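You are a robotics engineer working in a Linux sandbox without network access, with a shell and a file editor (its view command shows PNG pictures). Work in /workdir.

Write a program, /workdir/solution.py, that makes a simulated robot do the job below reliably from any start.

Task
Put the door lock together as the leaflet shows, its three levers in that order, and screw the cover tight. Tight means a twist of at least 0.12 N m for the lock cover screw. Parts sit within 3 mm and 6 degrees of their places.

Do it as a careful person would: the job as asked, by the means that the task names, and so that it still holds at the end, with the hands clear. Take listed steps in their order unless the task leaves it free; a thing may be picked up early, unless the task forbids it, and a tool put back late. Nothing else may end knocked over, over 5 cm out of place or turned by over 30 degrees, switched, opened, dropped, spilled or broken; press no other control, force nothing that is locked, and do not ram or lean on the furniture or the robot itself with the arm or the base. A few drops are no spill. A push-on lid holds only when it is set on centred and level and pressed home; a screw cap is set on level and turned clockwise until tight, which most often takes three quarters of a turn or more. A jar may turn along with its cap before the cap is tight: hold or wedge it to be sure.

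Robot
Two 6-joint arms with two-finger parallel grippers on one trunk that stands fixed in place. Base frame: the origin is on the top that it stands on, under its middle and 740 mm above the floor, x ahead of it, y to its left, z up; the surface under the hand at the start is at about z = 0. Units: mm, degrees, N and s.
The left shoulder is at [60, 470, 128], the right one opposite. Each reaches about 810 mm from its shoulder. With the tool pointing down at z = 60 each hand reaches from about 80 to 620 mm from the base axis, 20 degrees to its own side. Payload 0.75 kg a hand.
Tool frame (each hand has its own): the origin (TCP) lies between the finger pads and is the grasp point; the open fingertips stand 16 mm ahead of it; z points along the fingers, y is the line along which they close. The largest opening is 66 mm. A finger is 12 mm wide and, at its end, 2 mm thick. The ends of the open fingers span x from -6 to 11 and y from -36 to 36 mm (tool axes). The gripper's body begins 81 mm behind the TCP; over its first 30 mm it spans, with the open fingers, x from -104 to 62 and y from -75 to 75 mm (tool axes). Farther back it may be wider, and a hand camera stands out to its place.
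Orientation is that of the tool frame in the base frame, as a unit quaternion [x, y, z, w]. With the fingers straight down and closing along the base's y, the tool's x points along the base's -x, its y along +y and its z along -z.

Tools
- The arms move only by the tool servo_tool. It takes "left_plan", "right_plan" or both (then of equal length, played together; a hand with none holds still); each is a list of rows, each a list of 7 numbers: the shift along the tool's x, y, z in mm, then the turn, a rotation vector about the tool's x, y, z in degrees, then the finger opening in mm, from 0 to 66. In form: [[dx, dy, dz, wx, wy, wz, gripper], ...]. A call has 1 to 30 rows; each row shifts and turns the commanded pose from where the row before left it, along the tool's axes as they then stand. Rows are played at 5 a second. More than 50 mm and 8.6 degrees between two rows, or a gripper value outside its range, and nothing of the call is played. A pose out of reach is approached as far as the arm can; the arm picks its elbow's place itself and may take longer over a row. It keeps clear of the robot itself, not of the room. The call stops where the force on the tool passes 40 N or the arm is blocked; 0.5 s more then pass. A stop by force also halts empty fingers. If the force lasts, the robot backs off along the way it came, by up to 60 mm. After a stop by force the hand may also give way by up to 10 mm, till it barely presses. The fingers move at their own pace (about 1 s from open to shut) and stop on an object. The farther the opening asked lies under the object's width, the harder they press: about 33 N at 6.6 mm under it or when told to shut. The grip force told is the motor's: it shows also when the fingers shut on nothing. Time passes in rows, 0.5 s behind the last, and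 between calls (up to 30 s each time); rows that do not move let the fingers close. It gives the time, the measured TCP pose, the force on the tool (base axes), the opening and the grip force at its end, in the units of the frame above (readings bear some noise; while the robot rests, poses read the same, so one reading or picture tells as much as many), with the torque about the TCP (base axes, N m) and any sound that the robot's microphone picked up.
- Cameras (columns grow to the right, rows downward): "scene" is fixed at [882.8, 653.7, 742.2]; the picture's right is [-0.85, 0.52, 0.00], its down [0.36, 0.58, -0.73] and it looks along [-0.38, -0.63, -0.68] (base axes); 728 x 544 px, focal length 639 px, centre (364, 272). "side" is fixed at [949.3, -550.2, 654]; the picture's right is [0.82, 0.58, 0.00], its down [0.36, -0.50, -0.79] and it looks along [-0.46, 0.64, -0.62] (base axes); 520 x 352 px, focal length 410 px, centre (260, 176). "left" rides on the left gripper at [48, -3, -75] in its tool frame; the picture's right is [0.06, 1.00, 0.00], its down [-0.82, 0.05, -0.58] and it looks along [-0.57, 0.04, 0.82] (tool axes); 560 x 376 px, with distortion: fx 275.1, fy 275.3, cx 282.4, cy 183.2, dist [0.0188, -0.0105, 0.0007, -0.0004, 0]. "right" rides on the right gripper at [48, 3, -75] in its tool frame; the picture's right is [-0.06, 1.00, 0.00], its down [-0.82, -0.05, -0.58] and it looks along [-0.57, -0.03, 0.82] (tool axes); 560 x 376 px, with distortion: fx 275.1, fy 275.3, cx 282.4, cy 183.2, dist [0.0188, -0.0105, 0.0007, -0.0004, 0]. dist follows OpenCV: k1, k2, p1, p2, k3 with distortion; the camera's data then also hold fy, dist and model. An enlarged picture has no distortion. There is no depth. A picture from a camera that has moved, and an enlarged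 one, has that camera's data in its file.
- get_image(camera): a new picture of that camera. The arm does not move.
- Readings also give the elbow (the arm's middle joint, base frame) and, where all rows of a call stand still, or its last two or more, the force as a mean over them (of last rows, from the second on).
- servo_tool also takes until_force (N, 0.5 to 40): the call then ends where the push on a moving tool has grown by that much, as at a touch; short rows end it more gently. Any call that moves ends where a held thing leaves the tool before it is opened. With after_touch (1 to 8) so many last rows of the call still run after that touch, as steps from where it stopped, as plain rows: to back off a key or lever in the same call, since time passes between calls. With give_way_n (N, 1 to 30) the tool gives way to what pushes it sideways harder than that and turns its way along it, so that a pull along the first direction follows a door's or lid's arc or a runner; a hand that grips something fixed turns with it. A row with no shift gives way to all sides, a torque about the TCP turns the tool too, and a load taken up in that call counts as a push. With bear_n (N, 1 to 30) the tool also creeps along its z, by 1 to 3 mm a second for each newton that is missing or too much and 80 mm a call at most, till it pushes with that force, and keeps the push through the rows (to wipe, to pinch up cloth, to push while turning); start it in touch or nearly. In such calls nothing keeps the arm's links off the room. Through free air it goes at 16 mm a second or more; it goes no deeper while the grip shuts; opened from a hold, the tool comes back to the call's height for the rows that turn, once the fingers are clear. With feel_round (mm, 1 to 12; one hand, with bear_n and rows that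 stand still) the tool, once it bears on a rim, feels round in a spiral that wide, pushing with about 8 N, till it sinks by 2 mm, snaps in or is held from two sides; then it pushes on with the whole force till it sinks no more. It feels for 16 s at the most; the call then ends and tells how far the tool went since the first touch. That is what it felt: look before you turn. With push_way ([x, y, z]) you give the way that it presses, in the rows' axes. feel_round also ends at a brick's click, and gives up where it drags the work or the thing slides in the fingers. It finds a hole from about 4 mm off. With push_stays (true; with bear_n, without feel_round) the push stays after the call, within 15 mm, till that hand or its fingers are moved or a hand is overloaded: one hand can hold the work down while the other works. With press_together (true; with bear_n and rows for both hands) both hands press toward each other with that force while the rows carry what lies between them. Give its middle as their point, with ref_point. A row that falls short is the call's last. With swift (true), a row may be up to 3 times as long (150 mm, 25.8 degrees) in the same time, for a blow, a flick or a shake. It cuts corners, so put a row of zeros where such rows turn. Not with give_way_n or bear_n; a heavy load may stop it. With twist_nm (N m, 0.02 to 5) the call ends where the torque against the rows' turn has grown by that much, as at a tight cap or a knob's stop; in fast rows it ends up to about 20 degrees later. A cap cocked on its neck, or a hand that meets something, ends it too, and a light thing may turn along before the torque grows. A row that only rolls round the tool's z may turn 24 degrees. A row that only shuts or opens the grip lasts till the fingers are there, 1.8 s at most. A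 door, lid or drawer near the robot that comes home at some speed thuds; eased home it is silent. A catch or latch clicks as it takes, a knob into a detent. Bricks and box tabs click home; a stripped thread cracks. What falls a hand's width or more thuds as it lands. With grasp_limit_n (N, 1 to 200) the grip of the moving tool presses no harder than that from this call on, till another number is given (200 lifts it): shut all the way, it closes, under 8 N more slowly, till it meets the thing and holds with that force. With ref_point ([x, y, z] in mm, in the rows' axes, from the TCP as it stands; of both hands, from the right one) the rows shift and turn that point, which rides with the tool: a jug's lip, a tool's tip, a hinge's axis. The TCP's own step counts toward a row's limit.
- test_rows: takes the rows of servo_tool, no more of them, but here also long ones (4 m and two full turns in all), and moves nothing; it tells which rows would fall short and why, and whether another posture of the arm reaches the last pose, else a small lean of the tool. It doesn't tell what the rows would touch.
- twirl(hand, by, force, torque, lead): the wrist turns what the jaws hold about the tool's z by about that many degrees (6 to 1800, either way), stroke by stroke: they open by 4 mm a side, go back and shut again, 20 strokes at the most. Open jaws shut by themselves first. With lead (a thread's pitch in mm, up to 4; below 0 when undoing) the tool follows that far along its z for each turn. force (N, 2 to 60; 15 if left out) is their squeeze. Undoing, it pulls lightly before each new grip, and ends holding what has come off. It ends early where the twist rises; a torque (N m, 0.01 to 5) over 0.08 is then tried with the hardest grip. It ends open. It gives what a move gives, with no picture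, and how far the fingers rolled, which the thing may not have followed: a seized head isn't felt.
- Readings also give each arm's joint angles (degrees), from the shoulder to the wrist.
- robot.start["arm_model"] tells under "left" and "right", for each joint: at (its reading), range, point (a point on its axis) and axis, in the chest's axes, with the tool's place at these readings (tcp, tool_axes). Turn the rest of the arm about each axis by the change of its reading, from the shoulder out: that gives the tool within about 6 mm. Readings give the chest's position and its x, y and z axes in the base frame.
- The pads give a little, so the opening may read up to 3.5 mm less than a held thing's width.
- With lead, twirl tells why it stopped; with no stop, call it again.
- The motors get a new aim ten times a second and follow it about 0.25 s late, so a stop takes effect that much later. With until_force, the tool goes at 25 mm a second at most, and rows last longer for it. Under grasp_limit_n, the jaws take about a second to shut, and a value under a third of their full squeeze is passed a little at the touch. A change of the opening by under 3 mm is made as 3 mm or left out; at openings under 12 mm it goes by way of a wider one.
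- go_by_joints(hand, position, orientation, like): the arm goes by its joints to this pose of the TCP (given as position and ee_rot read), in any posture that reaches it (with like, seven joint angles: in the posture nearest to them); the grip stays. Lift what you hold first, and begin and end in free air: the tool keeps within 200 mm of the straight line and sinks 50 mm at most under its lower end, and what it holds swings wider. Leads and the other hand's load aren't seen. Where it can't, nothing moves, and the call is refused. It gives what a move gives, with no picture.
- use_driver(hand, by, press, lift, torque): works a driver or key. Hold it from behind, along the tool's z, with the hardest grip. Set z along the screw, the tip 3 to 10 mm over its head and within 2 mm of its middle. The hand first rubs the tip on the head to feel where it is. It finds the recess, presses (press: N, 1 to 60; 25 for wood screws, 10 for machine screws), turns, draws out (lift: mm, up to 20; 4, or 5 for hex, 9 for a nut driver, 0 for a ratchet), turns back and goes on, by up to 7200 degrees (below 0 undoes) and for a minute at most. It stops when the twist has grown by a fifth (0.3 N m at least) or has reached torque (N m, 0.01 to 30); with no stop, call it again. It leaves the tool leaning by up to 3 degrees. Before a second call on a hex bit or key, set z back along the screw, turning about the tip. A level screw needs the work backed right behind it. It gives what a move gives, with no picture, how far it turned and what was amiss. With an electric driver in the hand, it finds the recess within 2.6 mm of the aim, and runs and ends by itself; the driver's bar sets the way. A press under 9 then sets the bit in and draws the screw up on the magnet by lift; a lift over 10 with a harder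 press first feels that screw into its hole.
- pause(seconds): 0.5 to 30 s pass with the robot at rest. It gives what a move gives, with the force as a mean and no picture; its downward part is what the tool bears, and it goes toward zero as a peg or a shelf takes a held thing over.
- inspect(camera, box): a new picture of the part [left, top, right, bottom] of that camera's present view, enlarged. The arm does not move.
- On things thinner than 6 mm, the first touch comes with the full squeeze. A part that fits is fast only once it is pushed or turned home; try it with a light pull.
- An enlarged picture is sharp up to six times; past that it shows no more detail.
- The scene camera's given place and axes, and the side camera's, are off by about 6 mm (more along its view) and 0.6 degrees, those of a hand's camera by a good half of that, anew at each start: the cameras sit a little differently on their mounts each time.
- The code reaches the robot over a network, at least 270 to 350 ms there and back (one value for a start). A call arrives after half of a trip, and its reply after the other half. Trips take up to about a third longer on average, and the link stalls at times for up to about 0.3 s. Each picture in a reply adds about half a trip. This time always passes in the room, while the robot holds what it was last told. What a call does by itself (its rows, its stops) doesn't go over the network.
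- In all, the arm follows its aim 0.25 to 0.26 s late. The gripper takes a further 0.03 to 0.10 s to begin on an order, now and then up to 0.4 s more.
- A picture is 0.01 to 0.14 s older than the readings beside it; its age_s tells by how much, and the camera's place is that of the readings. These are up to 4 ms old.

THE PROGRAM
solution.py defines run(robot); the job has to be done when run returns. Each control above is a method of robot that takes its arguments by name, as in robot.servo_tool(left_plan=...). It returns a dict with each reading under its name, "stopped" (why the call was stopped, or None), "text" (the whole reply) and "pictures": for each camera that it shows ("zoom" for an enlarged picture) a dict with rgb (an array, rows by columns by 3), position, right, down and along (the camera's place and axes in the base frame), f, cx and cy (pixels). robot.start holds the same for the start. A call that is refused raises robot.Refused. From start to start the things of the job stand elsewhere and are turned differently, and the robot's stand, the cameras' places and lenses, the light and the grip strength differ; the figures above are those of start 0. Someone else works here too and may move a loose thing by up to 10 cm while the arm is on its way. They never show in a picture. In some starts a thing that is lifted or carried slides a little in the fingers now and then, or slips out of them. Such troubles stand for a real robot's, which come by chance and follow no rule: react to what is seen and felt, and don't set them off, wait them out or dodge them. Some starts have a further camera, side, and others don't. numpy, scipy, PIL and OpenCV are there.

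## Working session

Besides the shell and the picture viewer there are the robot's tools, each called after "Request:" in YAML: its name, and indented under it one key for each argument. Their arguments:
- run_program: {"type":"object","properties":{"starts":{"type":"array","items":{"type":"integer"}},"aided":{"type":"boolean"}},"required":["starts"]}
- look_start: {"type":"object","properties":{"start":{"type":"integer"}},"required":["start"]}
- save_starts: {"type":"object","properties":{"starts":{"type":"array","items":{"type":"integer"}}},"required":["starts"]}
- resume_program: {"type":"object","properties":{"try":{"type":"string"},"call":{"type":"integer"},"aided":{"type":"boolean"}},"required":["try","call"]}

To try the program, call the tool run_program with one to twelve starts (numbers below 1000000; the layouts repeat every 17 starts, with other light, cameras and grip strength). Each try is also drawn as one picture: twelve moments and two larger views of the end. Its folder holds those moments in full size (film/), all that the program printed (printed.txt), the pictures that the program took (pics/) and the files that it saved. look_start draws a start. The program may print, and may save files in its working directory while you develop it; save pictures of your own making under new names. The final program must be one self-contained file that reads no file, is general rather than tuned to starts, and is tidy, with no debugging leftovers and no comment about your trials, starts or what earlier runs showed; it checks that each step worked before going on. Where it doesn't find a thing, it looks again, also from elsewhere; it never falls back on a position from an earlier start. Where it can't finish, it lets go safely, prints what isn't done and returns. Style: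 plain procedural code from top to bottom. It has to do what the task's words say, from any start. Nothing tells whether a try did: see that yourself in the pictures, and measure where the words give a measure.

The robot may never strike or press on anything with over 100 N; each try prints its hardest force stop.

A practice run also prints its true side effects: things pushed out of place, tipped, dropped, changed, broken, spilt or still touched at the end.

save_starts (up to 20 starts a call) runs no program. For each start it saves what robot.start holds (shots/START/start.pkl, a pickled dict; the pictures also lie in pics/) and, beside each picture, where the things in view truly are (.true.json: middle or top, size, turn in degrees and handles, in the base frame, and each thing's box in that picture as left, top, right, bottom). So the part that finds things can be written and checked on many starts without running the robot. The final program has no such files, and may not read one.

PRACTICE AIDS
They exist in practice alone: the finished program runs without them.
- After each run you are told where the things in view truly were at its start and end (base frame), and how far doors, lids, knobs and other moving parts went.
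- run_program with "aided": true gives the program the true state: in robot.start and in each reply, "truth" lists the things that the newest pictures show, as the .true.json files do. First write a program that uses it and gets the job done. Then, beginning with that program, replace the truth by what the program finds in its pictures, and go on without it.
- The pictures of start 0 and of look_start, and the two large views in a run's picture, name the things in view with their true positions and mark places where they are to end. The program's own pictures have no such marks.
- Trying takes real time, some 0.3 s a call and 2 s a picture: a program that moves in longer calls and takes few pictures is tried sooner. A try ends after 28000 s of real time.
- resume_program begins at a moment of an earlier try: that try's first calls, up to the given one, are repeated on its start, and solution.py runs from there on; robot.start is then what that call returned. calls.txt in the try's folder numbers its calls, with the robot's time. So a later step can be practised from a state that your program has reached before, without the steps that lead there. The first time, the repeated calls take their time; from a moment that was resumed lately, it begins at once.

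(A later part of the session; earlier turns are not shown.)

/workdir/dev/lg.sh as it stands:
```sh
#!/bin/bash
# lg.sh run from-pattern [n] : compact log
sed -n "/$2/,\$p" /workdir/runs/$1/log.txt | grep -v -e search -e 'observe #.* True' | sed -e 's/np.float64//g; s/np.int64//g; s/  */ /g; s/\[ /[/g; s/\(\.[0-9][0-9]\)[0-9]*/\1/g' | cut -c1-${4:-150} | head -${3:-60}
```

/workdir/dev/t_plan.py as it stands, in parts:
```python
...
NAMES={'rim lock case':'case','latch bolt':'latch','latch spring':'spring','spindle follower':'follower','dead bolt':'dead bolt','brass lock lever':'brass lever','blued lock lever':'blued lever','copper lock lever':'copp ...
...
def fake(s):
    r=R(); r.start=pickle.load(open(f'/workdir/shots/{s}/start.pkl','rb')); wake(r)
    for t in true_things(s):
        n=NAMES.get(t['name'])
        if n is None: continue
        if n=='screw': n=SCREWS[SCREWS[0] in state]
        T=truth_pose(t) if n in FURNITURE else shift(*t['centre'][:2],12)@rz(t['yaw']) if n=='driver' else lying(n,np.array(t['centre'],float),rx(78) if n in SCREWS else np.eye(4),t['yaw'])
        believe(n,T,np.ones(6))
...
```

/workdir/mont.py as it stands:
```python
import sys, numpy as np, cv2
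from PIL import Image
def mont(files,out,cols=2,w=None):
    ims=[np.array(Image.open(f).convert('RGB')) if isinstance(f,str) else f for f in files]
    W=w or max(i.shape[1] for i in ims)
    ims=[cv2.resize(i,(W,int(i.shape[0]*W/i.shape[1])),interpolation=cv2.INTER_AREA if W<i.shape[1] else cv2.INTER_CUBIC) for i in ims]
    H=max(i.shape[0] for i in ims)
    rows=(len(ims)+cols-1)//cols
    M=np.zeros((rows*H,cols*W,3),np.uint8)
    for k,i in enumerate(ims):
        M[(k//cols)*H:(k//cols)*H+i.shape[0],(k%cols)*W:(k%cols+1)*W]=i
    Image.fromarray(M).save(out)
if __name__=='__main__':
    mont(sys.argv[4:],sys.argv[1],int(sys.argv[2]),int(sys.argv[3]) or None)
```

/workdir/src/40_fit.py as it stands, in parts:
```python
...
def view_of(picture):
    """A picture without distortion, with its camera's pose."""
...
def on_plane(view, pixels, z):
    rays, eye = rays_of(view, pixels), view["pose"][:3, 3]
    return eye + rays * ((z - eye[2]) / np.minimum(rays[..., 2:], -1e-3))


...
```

Request:
run_program:
  starts: [0,6]

```text
start 0: the program ran to its end; ended at 442 s after 335 calls; force stops 0; side effects: none; picture: runs/014_start0/film.png
truly, at the start (base frame, mm): rim lock case middle [482.0, 22.0, 25.0], turned -151.0 degrees; latch bolt middle [326.0, -237.0, 14.0], turned 140.0 degrees; latch spring middle [382.0, -165.0, 14.0], turned 77.0 degrees; spindle follower middle [405.0, -319.0, 17.0], turned -101.0 degrees; dead bolt middle [430.0, -220.0, 25.0], turned 90.0 degrees; brass lock lever middle [530.0, -272.0, 19.0], turned 90.0 degrees; blued lock lever middle [485.0, -272.0, 19.0], turned 90.0 degrees; copper lock lever middle [575.0, -272.0, 19.0], turned 90.0 degrees; lock cover middle [500.0, 390.0, 19.0], turned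 -101.0 degrees; lock cover screw middle [483.0, 269.0, 13.0], turned 119.0 degrees; lock cover screw middle [458.0, 172.0, 4.0], turned 117.0 degrees; lock leaflet middle [179.0, 97.0, 133.0], turned 91.0 degrees; short screwdriver middle [380.0, 346.0, 57.0], turned -78.0 degrees; lock cover board middle [461.0, 299.0, 23.0], turned 97.0 degrees; lock parts board middle [470.0, -220.0, 9.0], turned 90.0 degrees
truly, at the end (base frame, mm): rim lock case middle [351.0, -10.0, 25.0], turned -89.0 degrees; latch bolt middle [372.0, 21.0, 35.0], turned -89.0 degrees; latch spring middle [378.0, -47.0, 33.0], turned -89.0 degrees; spindle follower middle [353.0, -12.0, 36.0], turned 137.0 degrees; dead bolt middle [324.0, 15.0, 36.0], turned -90.0 degrees; brass lock lever middle [324.0, -6.0, 33.0], turned -89.0 degrees; blued lock lever middle [325.0, -6.0, 36.0], turned -89.0 degrees; copper lock lever middle [325.0, -6.0, 39.0], turned -90.0 degrees; lock cover middle [500.0, 390.0, 19.0], turned -101.0 degrees; lock cover screw middle [483.0, 269.0, 13.0], turned 119.0 degrees; lock cover screw middle [458.0, 172.0, 4.0], turned 117.0 degrees; short screwdriver middle [380.0, 346.0, 57.0], turned -78.0 degrees; laser level middle [230.0, 870.0, 95.0], turned -90.0 degrees; lock cover board middle [461.0, 299.0, 23.0], turned 97.0 degrees; lock parts board middle [470.0, -220.0, 9.0], turned 90.0 degrees

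start 6: the program ran to its end; ended at 365 s after 269 calls; force stops 0; side effects: none; picture: runs/014_start6/film.png
truly, at the start (base frame, mm): rim lock case middle [508.0, 24.0, 25.0], turned -168.0 degrees; latch bolt middle [329.0, -244.0, 16.0], turned -160.0 degrees; latch spring middle [539.0, -228.0, 14.0], turned 97.0 degrees; spindle follower middle [528.0, -152.0, 17.0], turned -92.0 degrees; dead bolt middle [401.0, -149.0, 17.0], turned 129.0 degrees; brass lock lever middle [522.0, -293.0, 19.0], turned 73.0 degrees; blued lock lever middle [479.0, -280.0, 19.0], turned 73.0 degrees; copper lock lever middle [565.0, -306.0, 19.0], turned 73.0 degrees; lock cover middle [537.0, 288.0, 24.0], turned 92.0 degrees; lock cover screw middle [595.0, 173.0, 4.0], turned -160.0 degrees; lock cover screw middle [464.0, 365.0, 13.0], turned 82.0 degrees; lock leaflet middle [192.0, 141.0, 133.0], turned 93.0 degrees; short screwdriver middle [401.0, 341.0, 57.0], turned -83.0 degrees; lock cover board middle [477.0, 287.0, 23.0], turned 92.0 degrees
truly, at the end (base frame, mm): rim lock case middle [458.0, 17.0, 25.0], turned 161.0 degrees; latch bolt middle [482.0, -14.0, 35.0], turned 161.0 degrees; latch spring middle [414.0, 4.0, 33.0], turned 161.0 degrees; spindle follower middle [455.0, 16.0, 36.0], turned -153.0 degrees; dead bolt middle [403.0, -148.0, 17.0], turned 129.0 degrees; brass lock lever middle [525.0, -292.0, 19.0], turned 74.0 degrees; blued lock lever middle [482.0, -279.0, 19.0], turned 74.0 degrees; copper lock lever middle [568.0, -305.0, 19.0], turned 74.0 degrees; lock cover middle [537.0, 288.0, 24.0], turned 92.0 degrees; lock cover screw middle [595.0, 173.0, 4.0], turned -160.0 degrees; lock cover screw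 middle [464.0, 365.0, 13.0], turned 82.0 degrees; short screwdriver middle [401.0, 341.0, 57.0], turned -83.0 degrees; laser level middle [230.0, 870.0, 95.0], turned -90.0 degrees; lock cover board middle [477.0, 287.0, 23.0], turned 92.0 degrees; lock parts board middle [482.0, -225.0, 9.0], turned 74.0 degrees
```

```bash
cd /workdir
dev/lg.sh 014_start0 DRAG 400 | grep -v -e saw -e settle | head -48;  dev/lg.sh 014_start6 DRAG 400 | grep -v -e saw -e settle | head -30
```

```text
 78.9 DRAG right [486.32 23.76 -150.24] -> [356.32 -12.24 -90.24] 13 [7.53 21.27]
 78.9 best_grip case ((0.70), (315), 18) lean 20 [55.61 -45.5 33.42]
 99.9 grasp right [415.02 33.71 34.91] F [-3.9 -6.3 0.6] M [0.12 -0.23 0. ] w 2.8 33.0 None
 102.0 drag step [-23.89 -27.41 -0.95 -0.02 -0.34 11.17] case [462.28 7.82 -138.91] F [5.8 7.5 -0.6] [0.11, -0.06, -0.09] 2.8
 104.6 drag step [-10.61 -4.18 0.35 -0.32 -0.16 0.35] case [454.17 4.52 -139.25] F [7.2 6.4 1.2] [0.03, 0.1, 0.04] 2.8
 107.2 drag step [-9.07 0.24 0.19 -0.17 0.78 0.13] case [445.01 4.66 -139.2 ] F [7.8 4.1 0.1] [-0.05, -0.06, -0.11] 2.8
 109.6 drag step [-16.88 -3.11 -0.04 0.51 -0.26 7.05] case [427.47 10.39 -132.28] F [6.6 2.8 -1.3] [-0.07, -0.11, -0.23] 2.8
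 112.5 drag step [-22.75 -10.07 0.51 -0.04 -0.32 12.69] case [401.17 15.56 -119.99] F [6.8 5.8 0.2] [-0.06, 0.04, -0.27] 2.8
 115.2 drag step [-15.14 -14.29 0.32 -0.27 0.31 12.6 ] case [378.59 15.57 -107.42] F [6.2 5.4 -0.8] [0.05, -0.04, -0.15] 2.8
 117.9 drag step [-7.86 -22.7 0.2 0.2 0.13 12.02] case [360.33 4.85 -95.28] F [6. 6.5 1. ] [0.06, -0.08, -0.03] 2.8
 120.4 drag step [-4.04 -17.22 0.05 0.04 -0.31 5.43] case [350.54 -7.75 -89.68] F [4.1 8.8 0.5] [0.12, -0.03, 0.01] 2.8
 122.4 drag step [2.12 -4.64 0.18 -0.46 0.14 0.67] case [351.52 -12.14 -88.86] F [-1.1 2. -3.7] [0.19, -0.01, 0.22] 2.8
 124.5 drag step [2.27 0.64 1.06 0.19 -0.08 -1.58] case [354.91 -11.95 -89.91] F [-1.5 1.1 -2.1] [0.01, 0.13, 0.41] 2.8
 129.9 dragged [353.33 -11.77 -89.13]
 129.9 ==== latch
 129.9 best_grip latch ((0.83), (979), 23) lean 17 [5.83 0. 3.62]
 141.9 grasp right [321.49 -237.01 9.81] F [1.2 1.1 4.3] M [-0.03 0.06 -0.03] w 7.1 33.3 None
 143.6 seat_plan latch cost 0.09 drop 0.0
 153.2 at seat latch True [-1.37 -0.94 36.12 0.63 0.35 0.45]
 155.9 at seat latch True [-0.23 -0.15 19.25 0.11 0.24 -0.15]
 158.1 sink latch [-1.49 1.17 15.34 -0.21 0.07 0.02] F [-4.4 -5.4 -2. ] lead [-0.08 0.17 0.5 -0.06 -0.71 -0.22]
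 159.3 sink latch [-0.44 0.28 10.28 0.03 -0.16 0.05] F [4.9 6.5 -1.1] lead [0.12 -1.06 0.81 -0.03 -0.32 0.29]
 160.6 sink latch [-1.22 0.46 8.62 0.11 0.08 0.07] F [2.8 5.9 -0.4] lead [-0.22 -0.87 1.07 0.21 -0.53 -0.34]
 161.8 sink latch [-1.16 0.47 8.15 0.19 0.16 0.07] F [2.5 4.2 -0.7] lead [-0.22 -0.69 0.96 0.22 -0.49 -0.33]
 163.0 sink latch [0.32 0.17 4.32 0.01 -0. 0.03] F [3.7 5.5 -1.6] lead [-0.16 -0.88 0.91 0.18 -0.5 -0.31]
 164.3 sink latch [0.39 -0.13 0.07 -0.16 -0.15 -0.02] F [-1.9 -1.8 2.2] lead [-0.14 0.54 0.89 0.13 -0.62 -0.34]
 164.3 sink left 0.1
 164.3 at seat latch True [0.09 0.14 1.24 -0.07 0.13 0.02]
 171.6 INSERTED latch [0.53 -0.08 1.32 -0.02 0.81 0.01]
 171.6 ==== follower
 171.6 best_grip follower ((6.65e-05), (956), 31) lean 1 [-0. -0. 8.]
 192.5 grasp right [406.92 -322.19 16.2 ] F [-2.3 -0.9 0.1] M [-0.04 -0.03 -0.05] w 14.6 32.2 None
 194.1 seat_plan follower cost 0.00 drop 0.0
 200.3 at seat follower True [-1.86 -0.72 20.44 -0.34 0.44 0.41]
 203.0 at seat follower True [0.78 1.47 8. 0.26 -0.26 0.05]
 211.4 sink follower [0.42 0.29 1.87 0.04 -0.11 -0.01] F [0.6 0.5 1.3] lead [0.18 0.72 0.54 -0.06 -0.3 0.3 ]
 212.6 sink follower [0.26 -0.17 -0.11 0.16 -0.01 0.01] F [0.7 0.6 2. ] lead [0.11 0.92 0.22 0.3 -0.03 0.23]
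 212.6 sink left -0.1
 212.6 at seat follower True [0.34 0.19 -0.03 0.06 0.03 0.11]
 220.0 INSERTED follower [-0.03 0.4 0.02 -0.03 0.08 0.17]
 220.0 ==== spring
 220.0 best_grip spring ((0.72), (815), 25) lean 2 [-0. 0. 2.2]
 231.8 grasp right [383.87 -165.56 12.67] F [1.9 2. -0.1] M [0. 0.04 -0.07] w 8.7 33.2 None
 233.4 seat_plan spring cost 0.57 drop 4.5
 240.1 at seat spring True [-2.37 -0.93 26.86 0.53 -0.81 0.44]
 242.7 at seat spring True [-0.83 -0.8 16.68 -0.1 0.03 -0.22]
 246.2 sink spring [1.79 -0.17 8.41 -0.04 -0.37 0. ] F [-2.3 -3.1 0.9] lead [-0.14 0.69 0.11 0.06 -0.1 0.3 ]
 247.4 sink spring [0.52 0.64 5.21 0.2 -0.13 0.03] F [0. -0.6 1.1] lead [-0.14 0.79 0.49 0.4 -0.22 -0.35]
 77.0 DRAG right [500.74 23.69 -168.09] -> [360.74 11.69 95.91] 17 [8.14 36.3 ]
 77.0 best_grip case ((2.02), (463), 12) lean 30 [71.5 26.5 33.94]
 98.6 grasp right [440.28 -15.57 33.01] F [2.3 -0.1 4.2] M [-0.29 -0.05 0.07] w 2.7 28.5 None
 101.0 drag step [-33.63 13.68 -1.92 0.1 -0.06 -19.39] case [481.04 15.84 172.85] F [5.9 3.8 -3.6] [0.12, -0.1, 0.02] 2.7
 104.0 drag step [-27.01 17.83 -1.02 0.02 0.16 -11.39] case [455.24 19.35 161.21] F [7.7 3.4 -2.6] [-0.26, 0.04, -0.03] 2.7
 109.7 dragged [455.13 19.17 161.22]
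 109.7 DRAG right [455.13 19.17 161.22] -> [365.13 19.17 89.22] 12 [8.16 93.3 ]
 109.7 best_grip case ((4.10), (463), 12) lean 30 [71.5 26.5 33.94]
 119.5 grasp right [379.51 17.9 34.65] F [-3.2 -6.7 1.6] M [0.13 -0.02 0.11] w 2.7 28.8 None
 124.3 dragged [454.98 19.68 161.19]
 124.3 DRAG right [454.98 19.68 161.19] -> [364.98 19.68 89.19] 12 [8.19 94.34]
 124.3 best_grip case ((4.12), (463), 12) lean 30 [71.5 26.5 33.94]
 135.1 grasp right [379.03 17.25 33.42] F [4.1 6.3 -0.8] M [-0.29 0.08 0. ] w 2.7 29.2 None
 140.1 dragged [455.07 20.44 161.18]
 140.1 DRAG right [455.07 20.44 161.18] -> [365.07 20.44 89.18] 12 [8.26 95.98]
 140.1 best_grip case ((4.21), (462), 18) lean 30 [71.5 28. 36.54]
 153.9 grasp right [378.78 17.42 37.93] F [1.6 1.9 -0.2] M [0.06 -0.07 -0.07] w 2.7 29.1 None
 158.7 dragged [454.93 20.53 161.22]
 158.7 DRAG right [454.93 20.53 161.22] -> [364.93 20.53 89.22] 12 [8.27 95.85]
 158.7 best_grip case ((4.16), (463), 12) lean 30 [71.5 26.5 33.94]
 169.2 grasp right [379.02 18.71 34.95] F [0.6 1.2 -0.4] M [0.19 -0.05 -0.18] w 2.7 29.2 None
 174.0 dragged [455.05 20.69 161.31]
 174.0 DRAG right [455.05 20.69 161.31] -> [365.05 20.69 89.31] 12 [8.29 95.82]
 174.0 best_grip case ((3.98), (463), 12) lean 30 [71.5 26.5 33.94]
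 183.5 grasp right [379.42 18.51 33.85] F [-3.1 -3.9 1.2] M [0.25 -0.15 0.01] w 2.7 28.8 None
 188.3 dragged [455.21 21.11 161.38]
 188.3 DRAG right [455.21 21.11 161.38] -> [375.21 21.11 83.38] 13 [8.5 96.52]
 188.3 best_grip case ((5.56), (463), 12) lean 30 [71.5 26.5 33.94]
 200.2 grasp right [378.85 18.01 34.62] F [3.4 3.3 -0.4] M [0.19 -0.13 0.08] w 2.7 29.2 None
 205.0 dragged [454.69 21.27 161.47]
```

```bash
cd /workdir; dev/lg.sh 014_start0 "==== spring" 400 | grep -e INSERT -e "sink left" -e seat_plan -e '!!' -e False -e settle | cut -c1-90 | head -50 | awk '{ if ($2=="settle") printf "%s/%s ",$3,$5; else print }';  dev/lg.sh 014_start6 "==== latch" 400 | grep -v -e saw -e settle | cut -c1-125| head -64
```

```text
True/0 True/1  233.4 seat_plan spring cost 0.57 drop 4.5
True/1  248.7 sink left -0.3
 256.1 observe #48 spring False share 0.50 len 2322
 256.1 INSERTED spring [1.35 1.01 3.28 0.88 0.24 0.24]
True/0 True/1  271.6 seat_plan dead bolt cost 0.92 drop 3.0
True/6  296.2 sink left -0.3
 303.8 INSERTED dead bolt [0.54 -0.15 0.47 -1.32 0.64 -0.16]
True/1 True/1  317.9 seat_plan brass lever cost 0.66 drop 5.0
True/3  336.7 sink left 0.5
 344.1 INSERTED brass lever [0.34 -0.44 -0.33 -0.63 0.12 0.37]
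True/0 True/1  359.8 seat_plan blued lever cost 0.37 drop 2.0
 366.4 observe #74 blued lever False share 0.44 len 1145
True/2  378.4 sink left -1.5
 386.0 INSERTED blued lever [0.34 -0.04 -1.14 -0.47 0.53 0.05]
True/1 True/5  407.7 seat_plan copper lever cost 0.13 drop 1.0
True/2  427.4 sink left 0.1
 435.1 INSERTED copper lever [-0.02 0.09 -0.17 0.34 -0.5 -0.3 ]
 205.0 ==== latch
 205.0 best_grip latch ((2.50), (984), 23) lean 20 [6.17 0. 5.07]
 227.9 grasp right [322.04 -248.17 14.02] F [-0.1 0.2 4.1] M [-0.03 0.03 -0.04] w 7.4 28.9 None
 229.6 seat_plan latch cost 1.68 drop 0.0
 234.2 at seat latch True [1.03 0.72 37.44 -4.63 0.63 -0.83]
 237.2 at seat latch True [1.6 -1.36 18.57 -4.13 0.15 0.62]
 240.8 sink latch [0.29 0.36 12.12 -3.98 -0.05 -0.13] F [6.2 8.9 -1.1] lead [-0.18 -0.73 -0.13 -0.16 0.28 0.01]
 242.0 sink latch [0.04 0.36 2.27 -4.09 0.16 0.01] F [4.2 6.9 0.2] lead [-0.21 0.93 -1.13 0.08 1.26 -0.23]
 243.5 sink latch [-0.43 -0.11 1.68 -4.3 0.02 0.04] F [-0.4 0.2 0.2] lead [-0.11 1.14 -0.89 0.1 0.54 -0.31]
 244.8 sink latch [-0.89 -0.28 1.1 -4.31 0.37 -0.44] F [0.7 0.6 1. ] lead [0.15 0.88 -0.36 0.17 0.2 -0.19]
 246.1 sink latch [-1.05 -0.47 0.64 -4.28 0.61 0. ] F [0.8 0.8 7.2] lead [0.15 0.94 0.6 0.69 -0.09 -0.45]
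 246.1 sink left 0.6
 246.1 at seat latch True [-0.72 -0.63 1.09 -4.24 0.26 0.08]
 254.2 INSERTED latch [-0.8 -0.66 0.68 -2.12 0.44 0.11]
 254.2 ==== follower
 254.2 best_grip follower ((0.62), (23), 31) lean 20 [1.37 0. 8.24]
 277.2 grasp right [526.47 -145.67 18.62] F [2.6 1.1 0.2] M [0.05 -0.02 -0.04] w 14.4 29.1 None
 279.0 seat_plan follower cost 0.39 drop 0.0
 290.8 at seat follower True [-0.29 -1.23 25.35 -0.41 0.15 0.37]
 293.7 at seat follower True [-0.5 1.17 9.11 -0.18 0.31 -0.58]
 304.0 sink follower [0.03 -1.2 3.61 -0.27 0.01 0.01] F [-0.7 -1.3 2.2] lead [-0.18 0.69 0.57 0.1 0.03 -0.36]
 305.3 sink follower [-0.19 -0.89 3.28 -0.2 0.04 -0.23] F [-2. -1.5 5.1] lead [-0.2 0.79 0.99 -0.12 -0.58 0.1 ]
 306.5 sink follower [-0.19 -0.9 3.21 -0.26 0.31 0.32] F [3.7 4.5 3.5] lead [-0.23 -0.59 1. 0. -0.49 -0.01]
 307.8 sink follower [0.18 -0.15 -0.98 -0.45 0.03 -0.26] F [0.2 1. 5.2] lead [-0.2 0.85 0.56 0.17 0.02 -0.04]
 307.8 sink left -1.0
 307.8 at seat follower True [0.35 0.25 -0.39 -0.12 -0.21 -0.16]
 315.8 INSERTED follower [0.34 0.11 0.23 0.49 -0.14 -0.06]
 315.8 ==== spring
 315.8 best_grip spring ((3.60), (816), 25) lean 8 [-0.17 0. 0.98]
 328.6 grasp right [536.68 -220.54 13.05] F [2.9 1.6 7. ] M [0.06 0.18 0.01] w 8.6 28.9 None
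 330.3 seat_plan spring cost 1.90 drop 4.5
 334.6 observe #51 spring False share 0.47 len 2491
 334.6 at seat spring True [3.83 -1.65 28.52 -2.15 -2.12 2.26]
 338.3 observe #54 spring False share 0.48 len 2468
 338.3 at seat spring True [-3.15 1.8 17.77 0.11 -0.2 -1.88]
 346.6 sink spring [-0.61 -0.79 11.43 -0.08 0.03 -0.08] F [0.6 1.1 2.1] lead [0.2 0.57 0.8 -0.14 -0.26 0.27]
 347.9 sink spring [-0.47 -0.82 9.12 0.05 -0.06 -0.09] F [-0.1 0.5 1. ] lead [0.21 0.31 1.24 -0.22 -0.75 0.37]
 349.3 sink spring [-0.96 -0.34 5.21 -0. 0.26 -0.27] F [4.2 6.2 -0.2] lead [0.14 -0.91 0.69 0.17 -0.23 -0.05]
 349.3 sink left 0.7
 349.3 observe #57 spring False share 0.50 len 2493
 349.3 at seat spring True [2.36 -0.31 5.46 -0.96 2.7 -1.71]
 357.6 INSERTED spring [-1.22 -0.64 -2.51 -1.05 2.04 -1.38]
 357.6 ==== dead bolt
 357.6 best_grip dead bolt (inf, 0, 66) lean 49 [-36. 0. 9.]
 357.6 ==== brass lever
 357.6 best_grip brass lever (inf, 0, 66) lean 180 [-10. 0. 1.5]
 357.6 ==== blued lever
 357.6 best_grip blued lever (inf, 0, 66) lean 179 [-10. 0. 1.5]
 357.6 ==== copper lever
 357.6 best_grip copper lever (inf, 0, 66) lean 180 [-10. 0. 1.5]
```

```bash
cd /workdir/runs; grep "observe.*spring" 014_start0/log.txt 014_start6/log.txt | awk '{printf "%s %s %s; ", substr($1,10,1),$(NF>7?NF-6:NF-2),$(NF>7?NF-4:NF)}'; echo; cat ../dev/m_spring.py | head -40; python ../mont.py ../m1.png 3 560 014_start0/v039.jpg 014_start0/v040.jpg 014_start0/v048.jpg 014_start6/v049.jpg 014_start6/v052.jpg 014_start6/v058.jpg
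```

```text
0 #38 True; 0 #39 True; 0 #40 True; 0 #41 True; 0 #43 True; 0 #45 True; 0 #48 False; 6 #48 True; 6 #49 True; 6 #50 True; 6 #51 False; 6 #52 True; 6 #54 False; 6 #55 True; 6 #57 False; 6 #58 True; 6 #61 True; 
from measure import *
import itertools
m=spring_shape(28,8,4.3,.65)
obs=gather(m,'spring',('right',),lambda t:[shift(*t['centre'])@rz(t['yaw']+y)@rx(r)@shift(0,0,0) for y in(-6,-3,0,3,6) for r in range(0,360,30)],least=0,grain=.35,reach=25)
def score(m):
    s=[]
    for o in obs:
        o['T']=fit(m,o['T'],[o['view']],stiffness(10,10),.4)[0]; s.append(support(m,o['T'],o['view'])[0])
    return np.array(s)
show(m,obs,'m1.png',8)
for a in [(28,8,r,w) for r in (4.1,4.3,4.5) for w in (.5,.6,.7,.8)]+[(27,8,4.3,.65),(29,8,4.3,.65)]:
    s=score(spring_shape(*a)); print(a,s,s.mean().round(3))
```

View /workdir/m1.png

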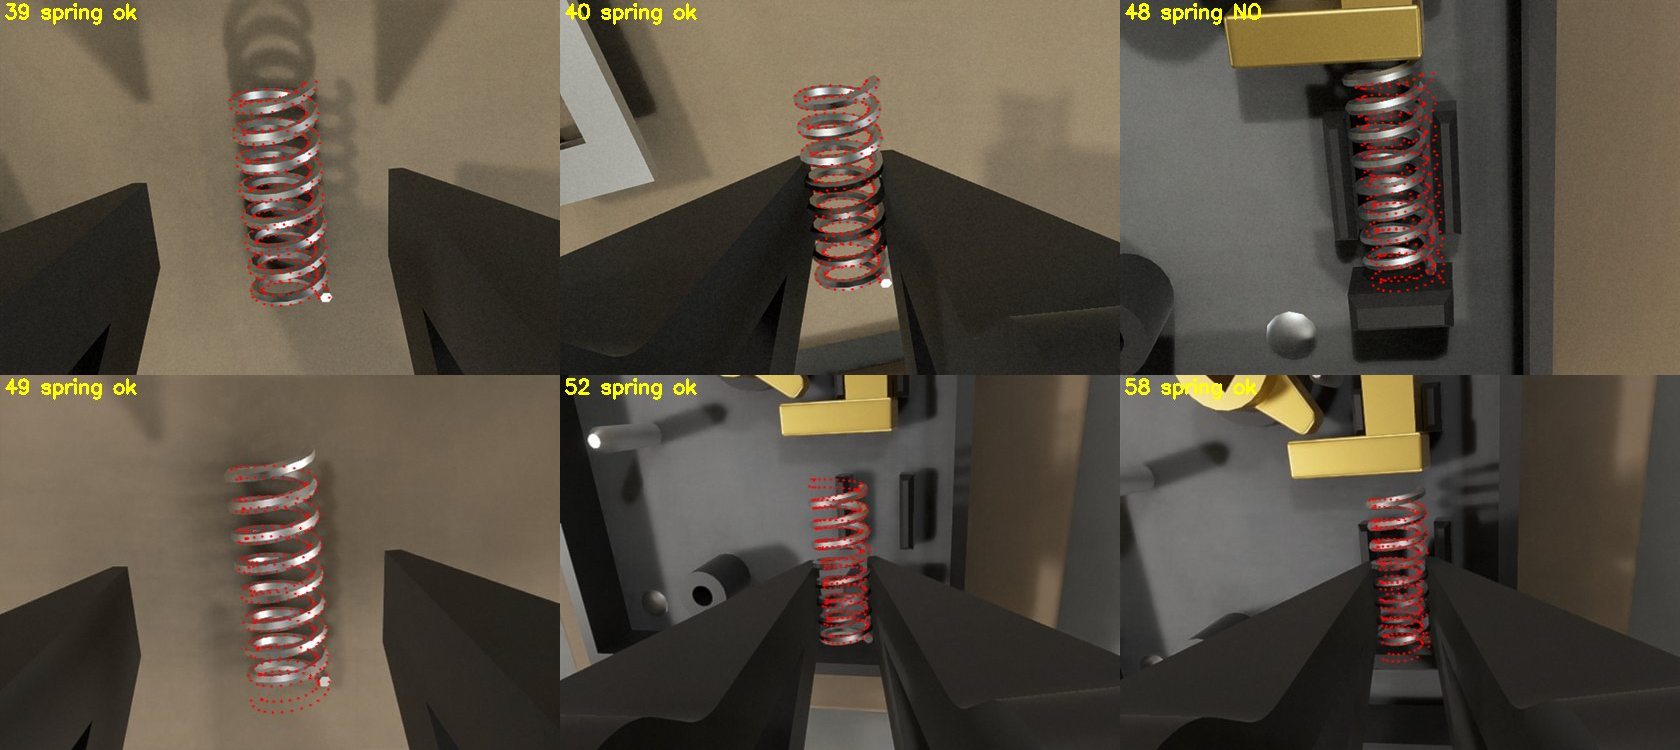

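```bash
cd /workdir/dev; python - <<'E'
from t_plan import *
for s in range(17):
    o=[(t['name'],[int(v) for v in t['centre']],[int(v) for v in t['size']]) for t in true_things(s) if t['name'] not in NAMES and abs(t['centre'][1])<900 and t['centre'][0]>-100]
    fake(s); print(s,o,[n for n in MODELS if n not in state],[c for c in now['robot'].start['pictures'] if c=='side'])
v=view_of(now['robot'].start['pictures']['scene']) 
fake(0); v=view_of(now['robot'].start['pictures']['scene']); print(on_plane(v,np.array([[145,165],[440,544],[330,130]]),0))
E
```

```text
0 [] [] ['side']
1 [] [] ['side']
2 [] [] ['side']
3 [] [] ['side']
4 [] [] ['side']
5 [] ['parts board'] ['side']
6 [] ['parts board'] ['side']
7 [] [] ['side']
8 [] [] ['side']
9 [] [] ['side']
10 [] [] ['side']
11 [] ['parts board'] ['side']
12 [] ['parts board'] ['side']
13 [] ['parts board'] ['side']
14 [] ['parts board', 'second screw'] ['side']
15 [] [] ['side']
16 [] [] ['side']
[[ 680.1  -546.47    0.  ]
 [ 632.69  417.88    0.  ]
 [ 281.93 -467.52    0.  ]]
```

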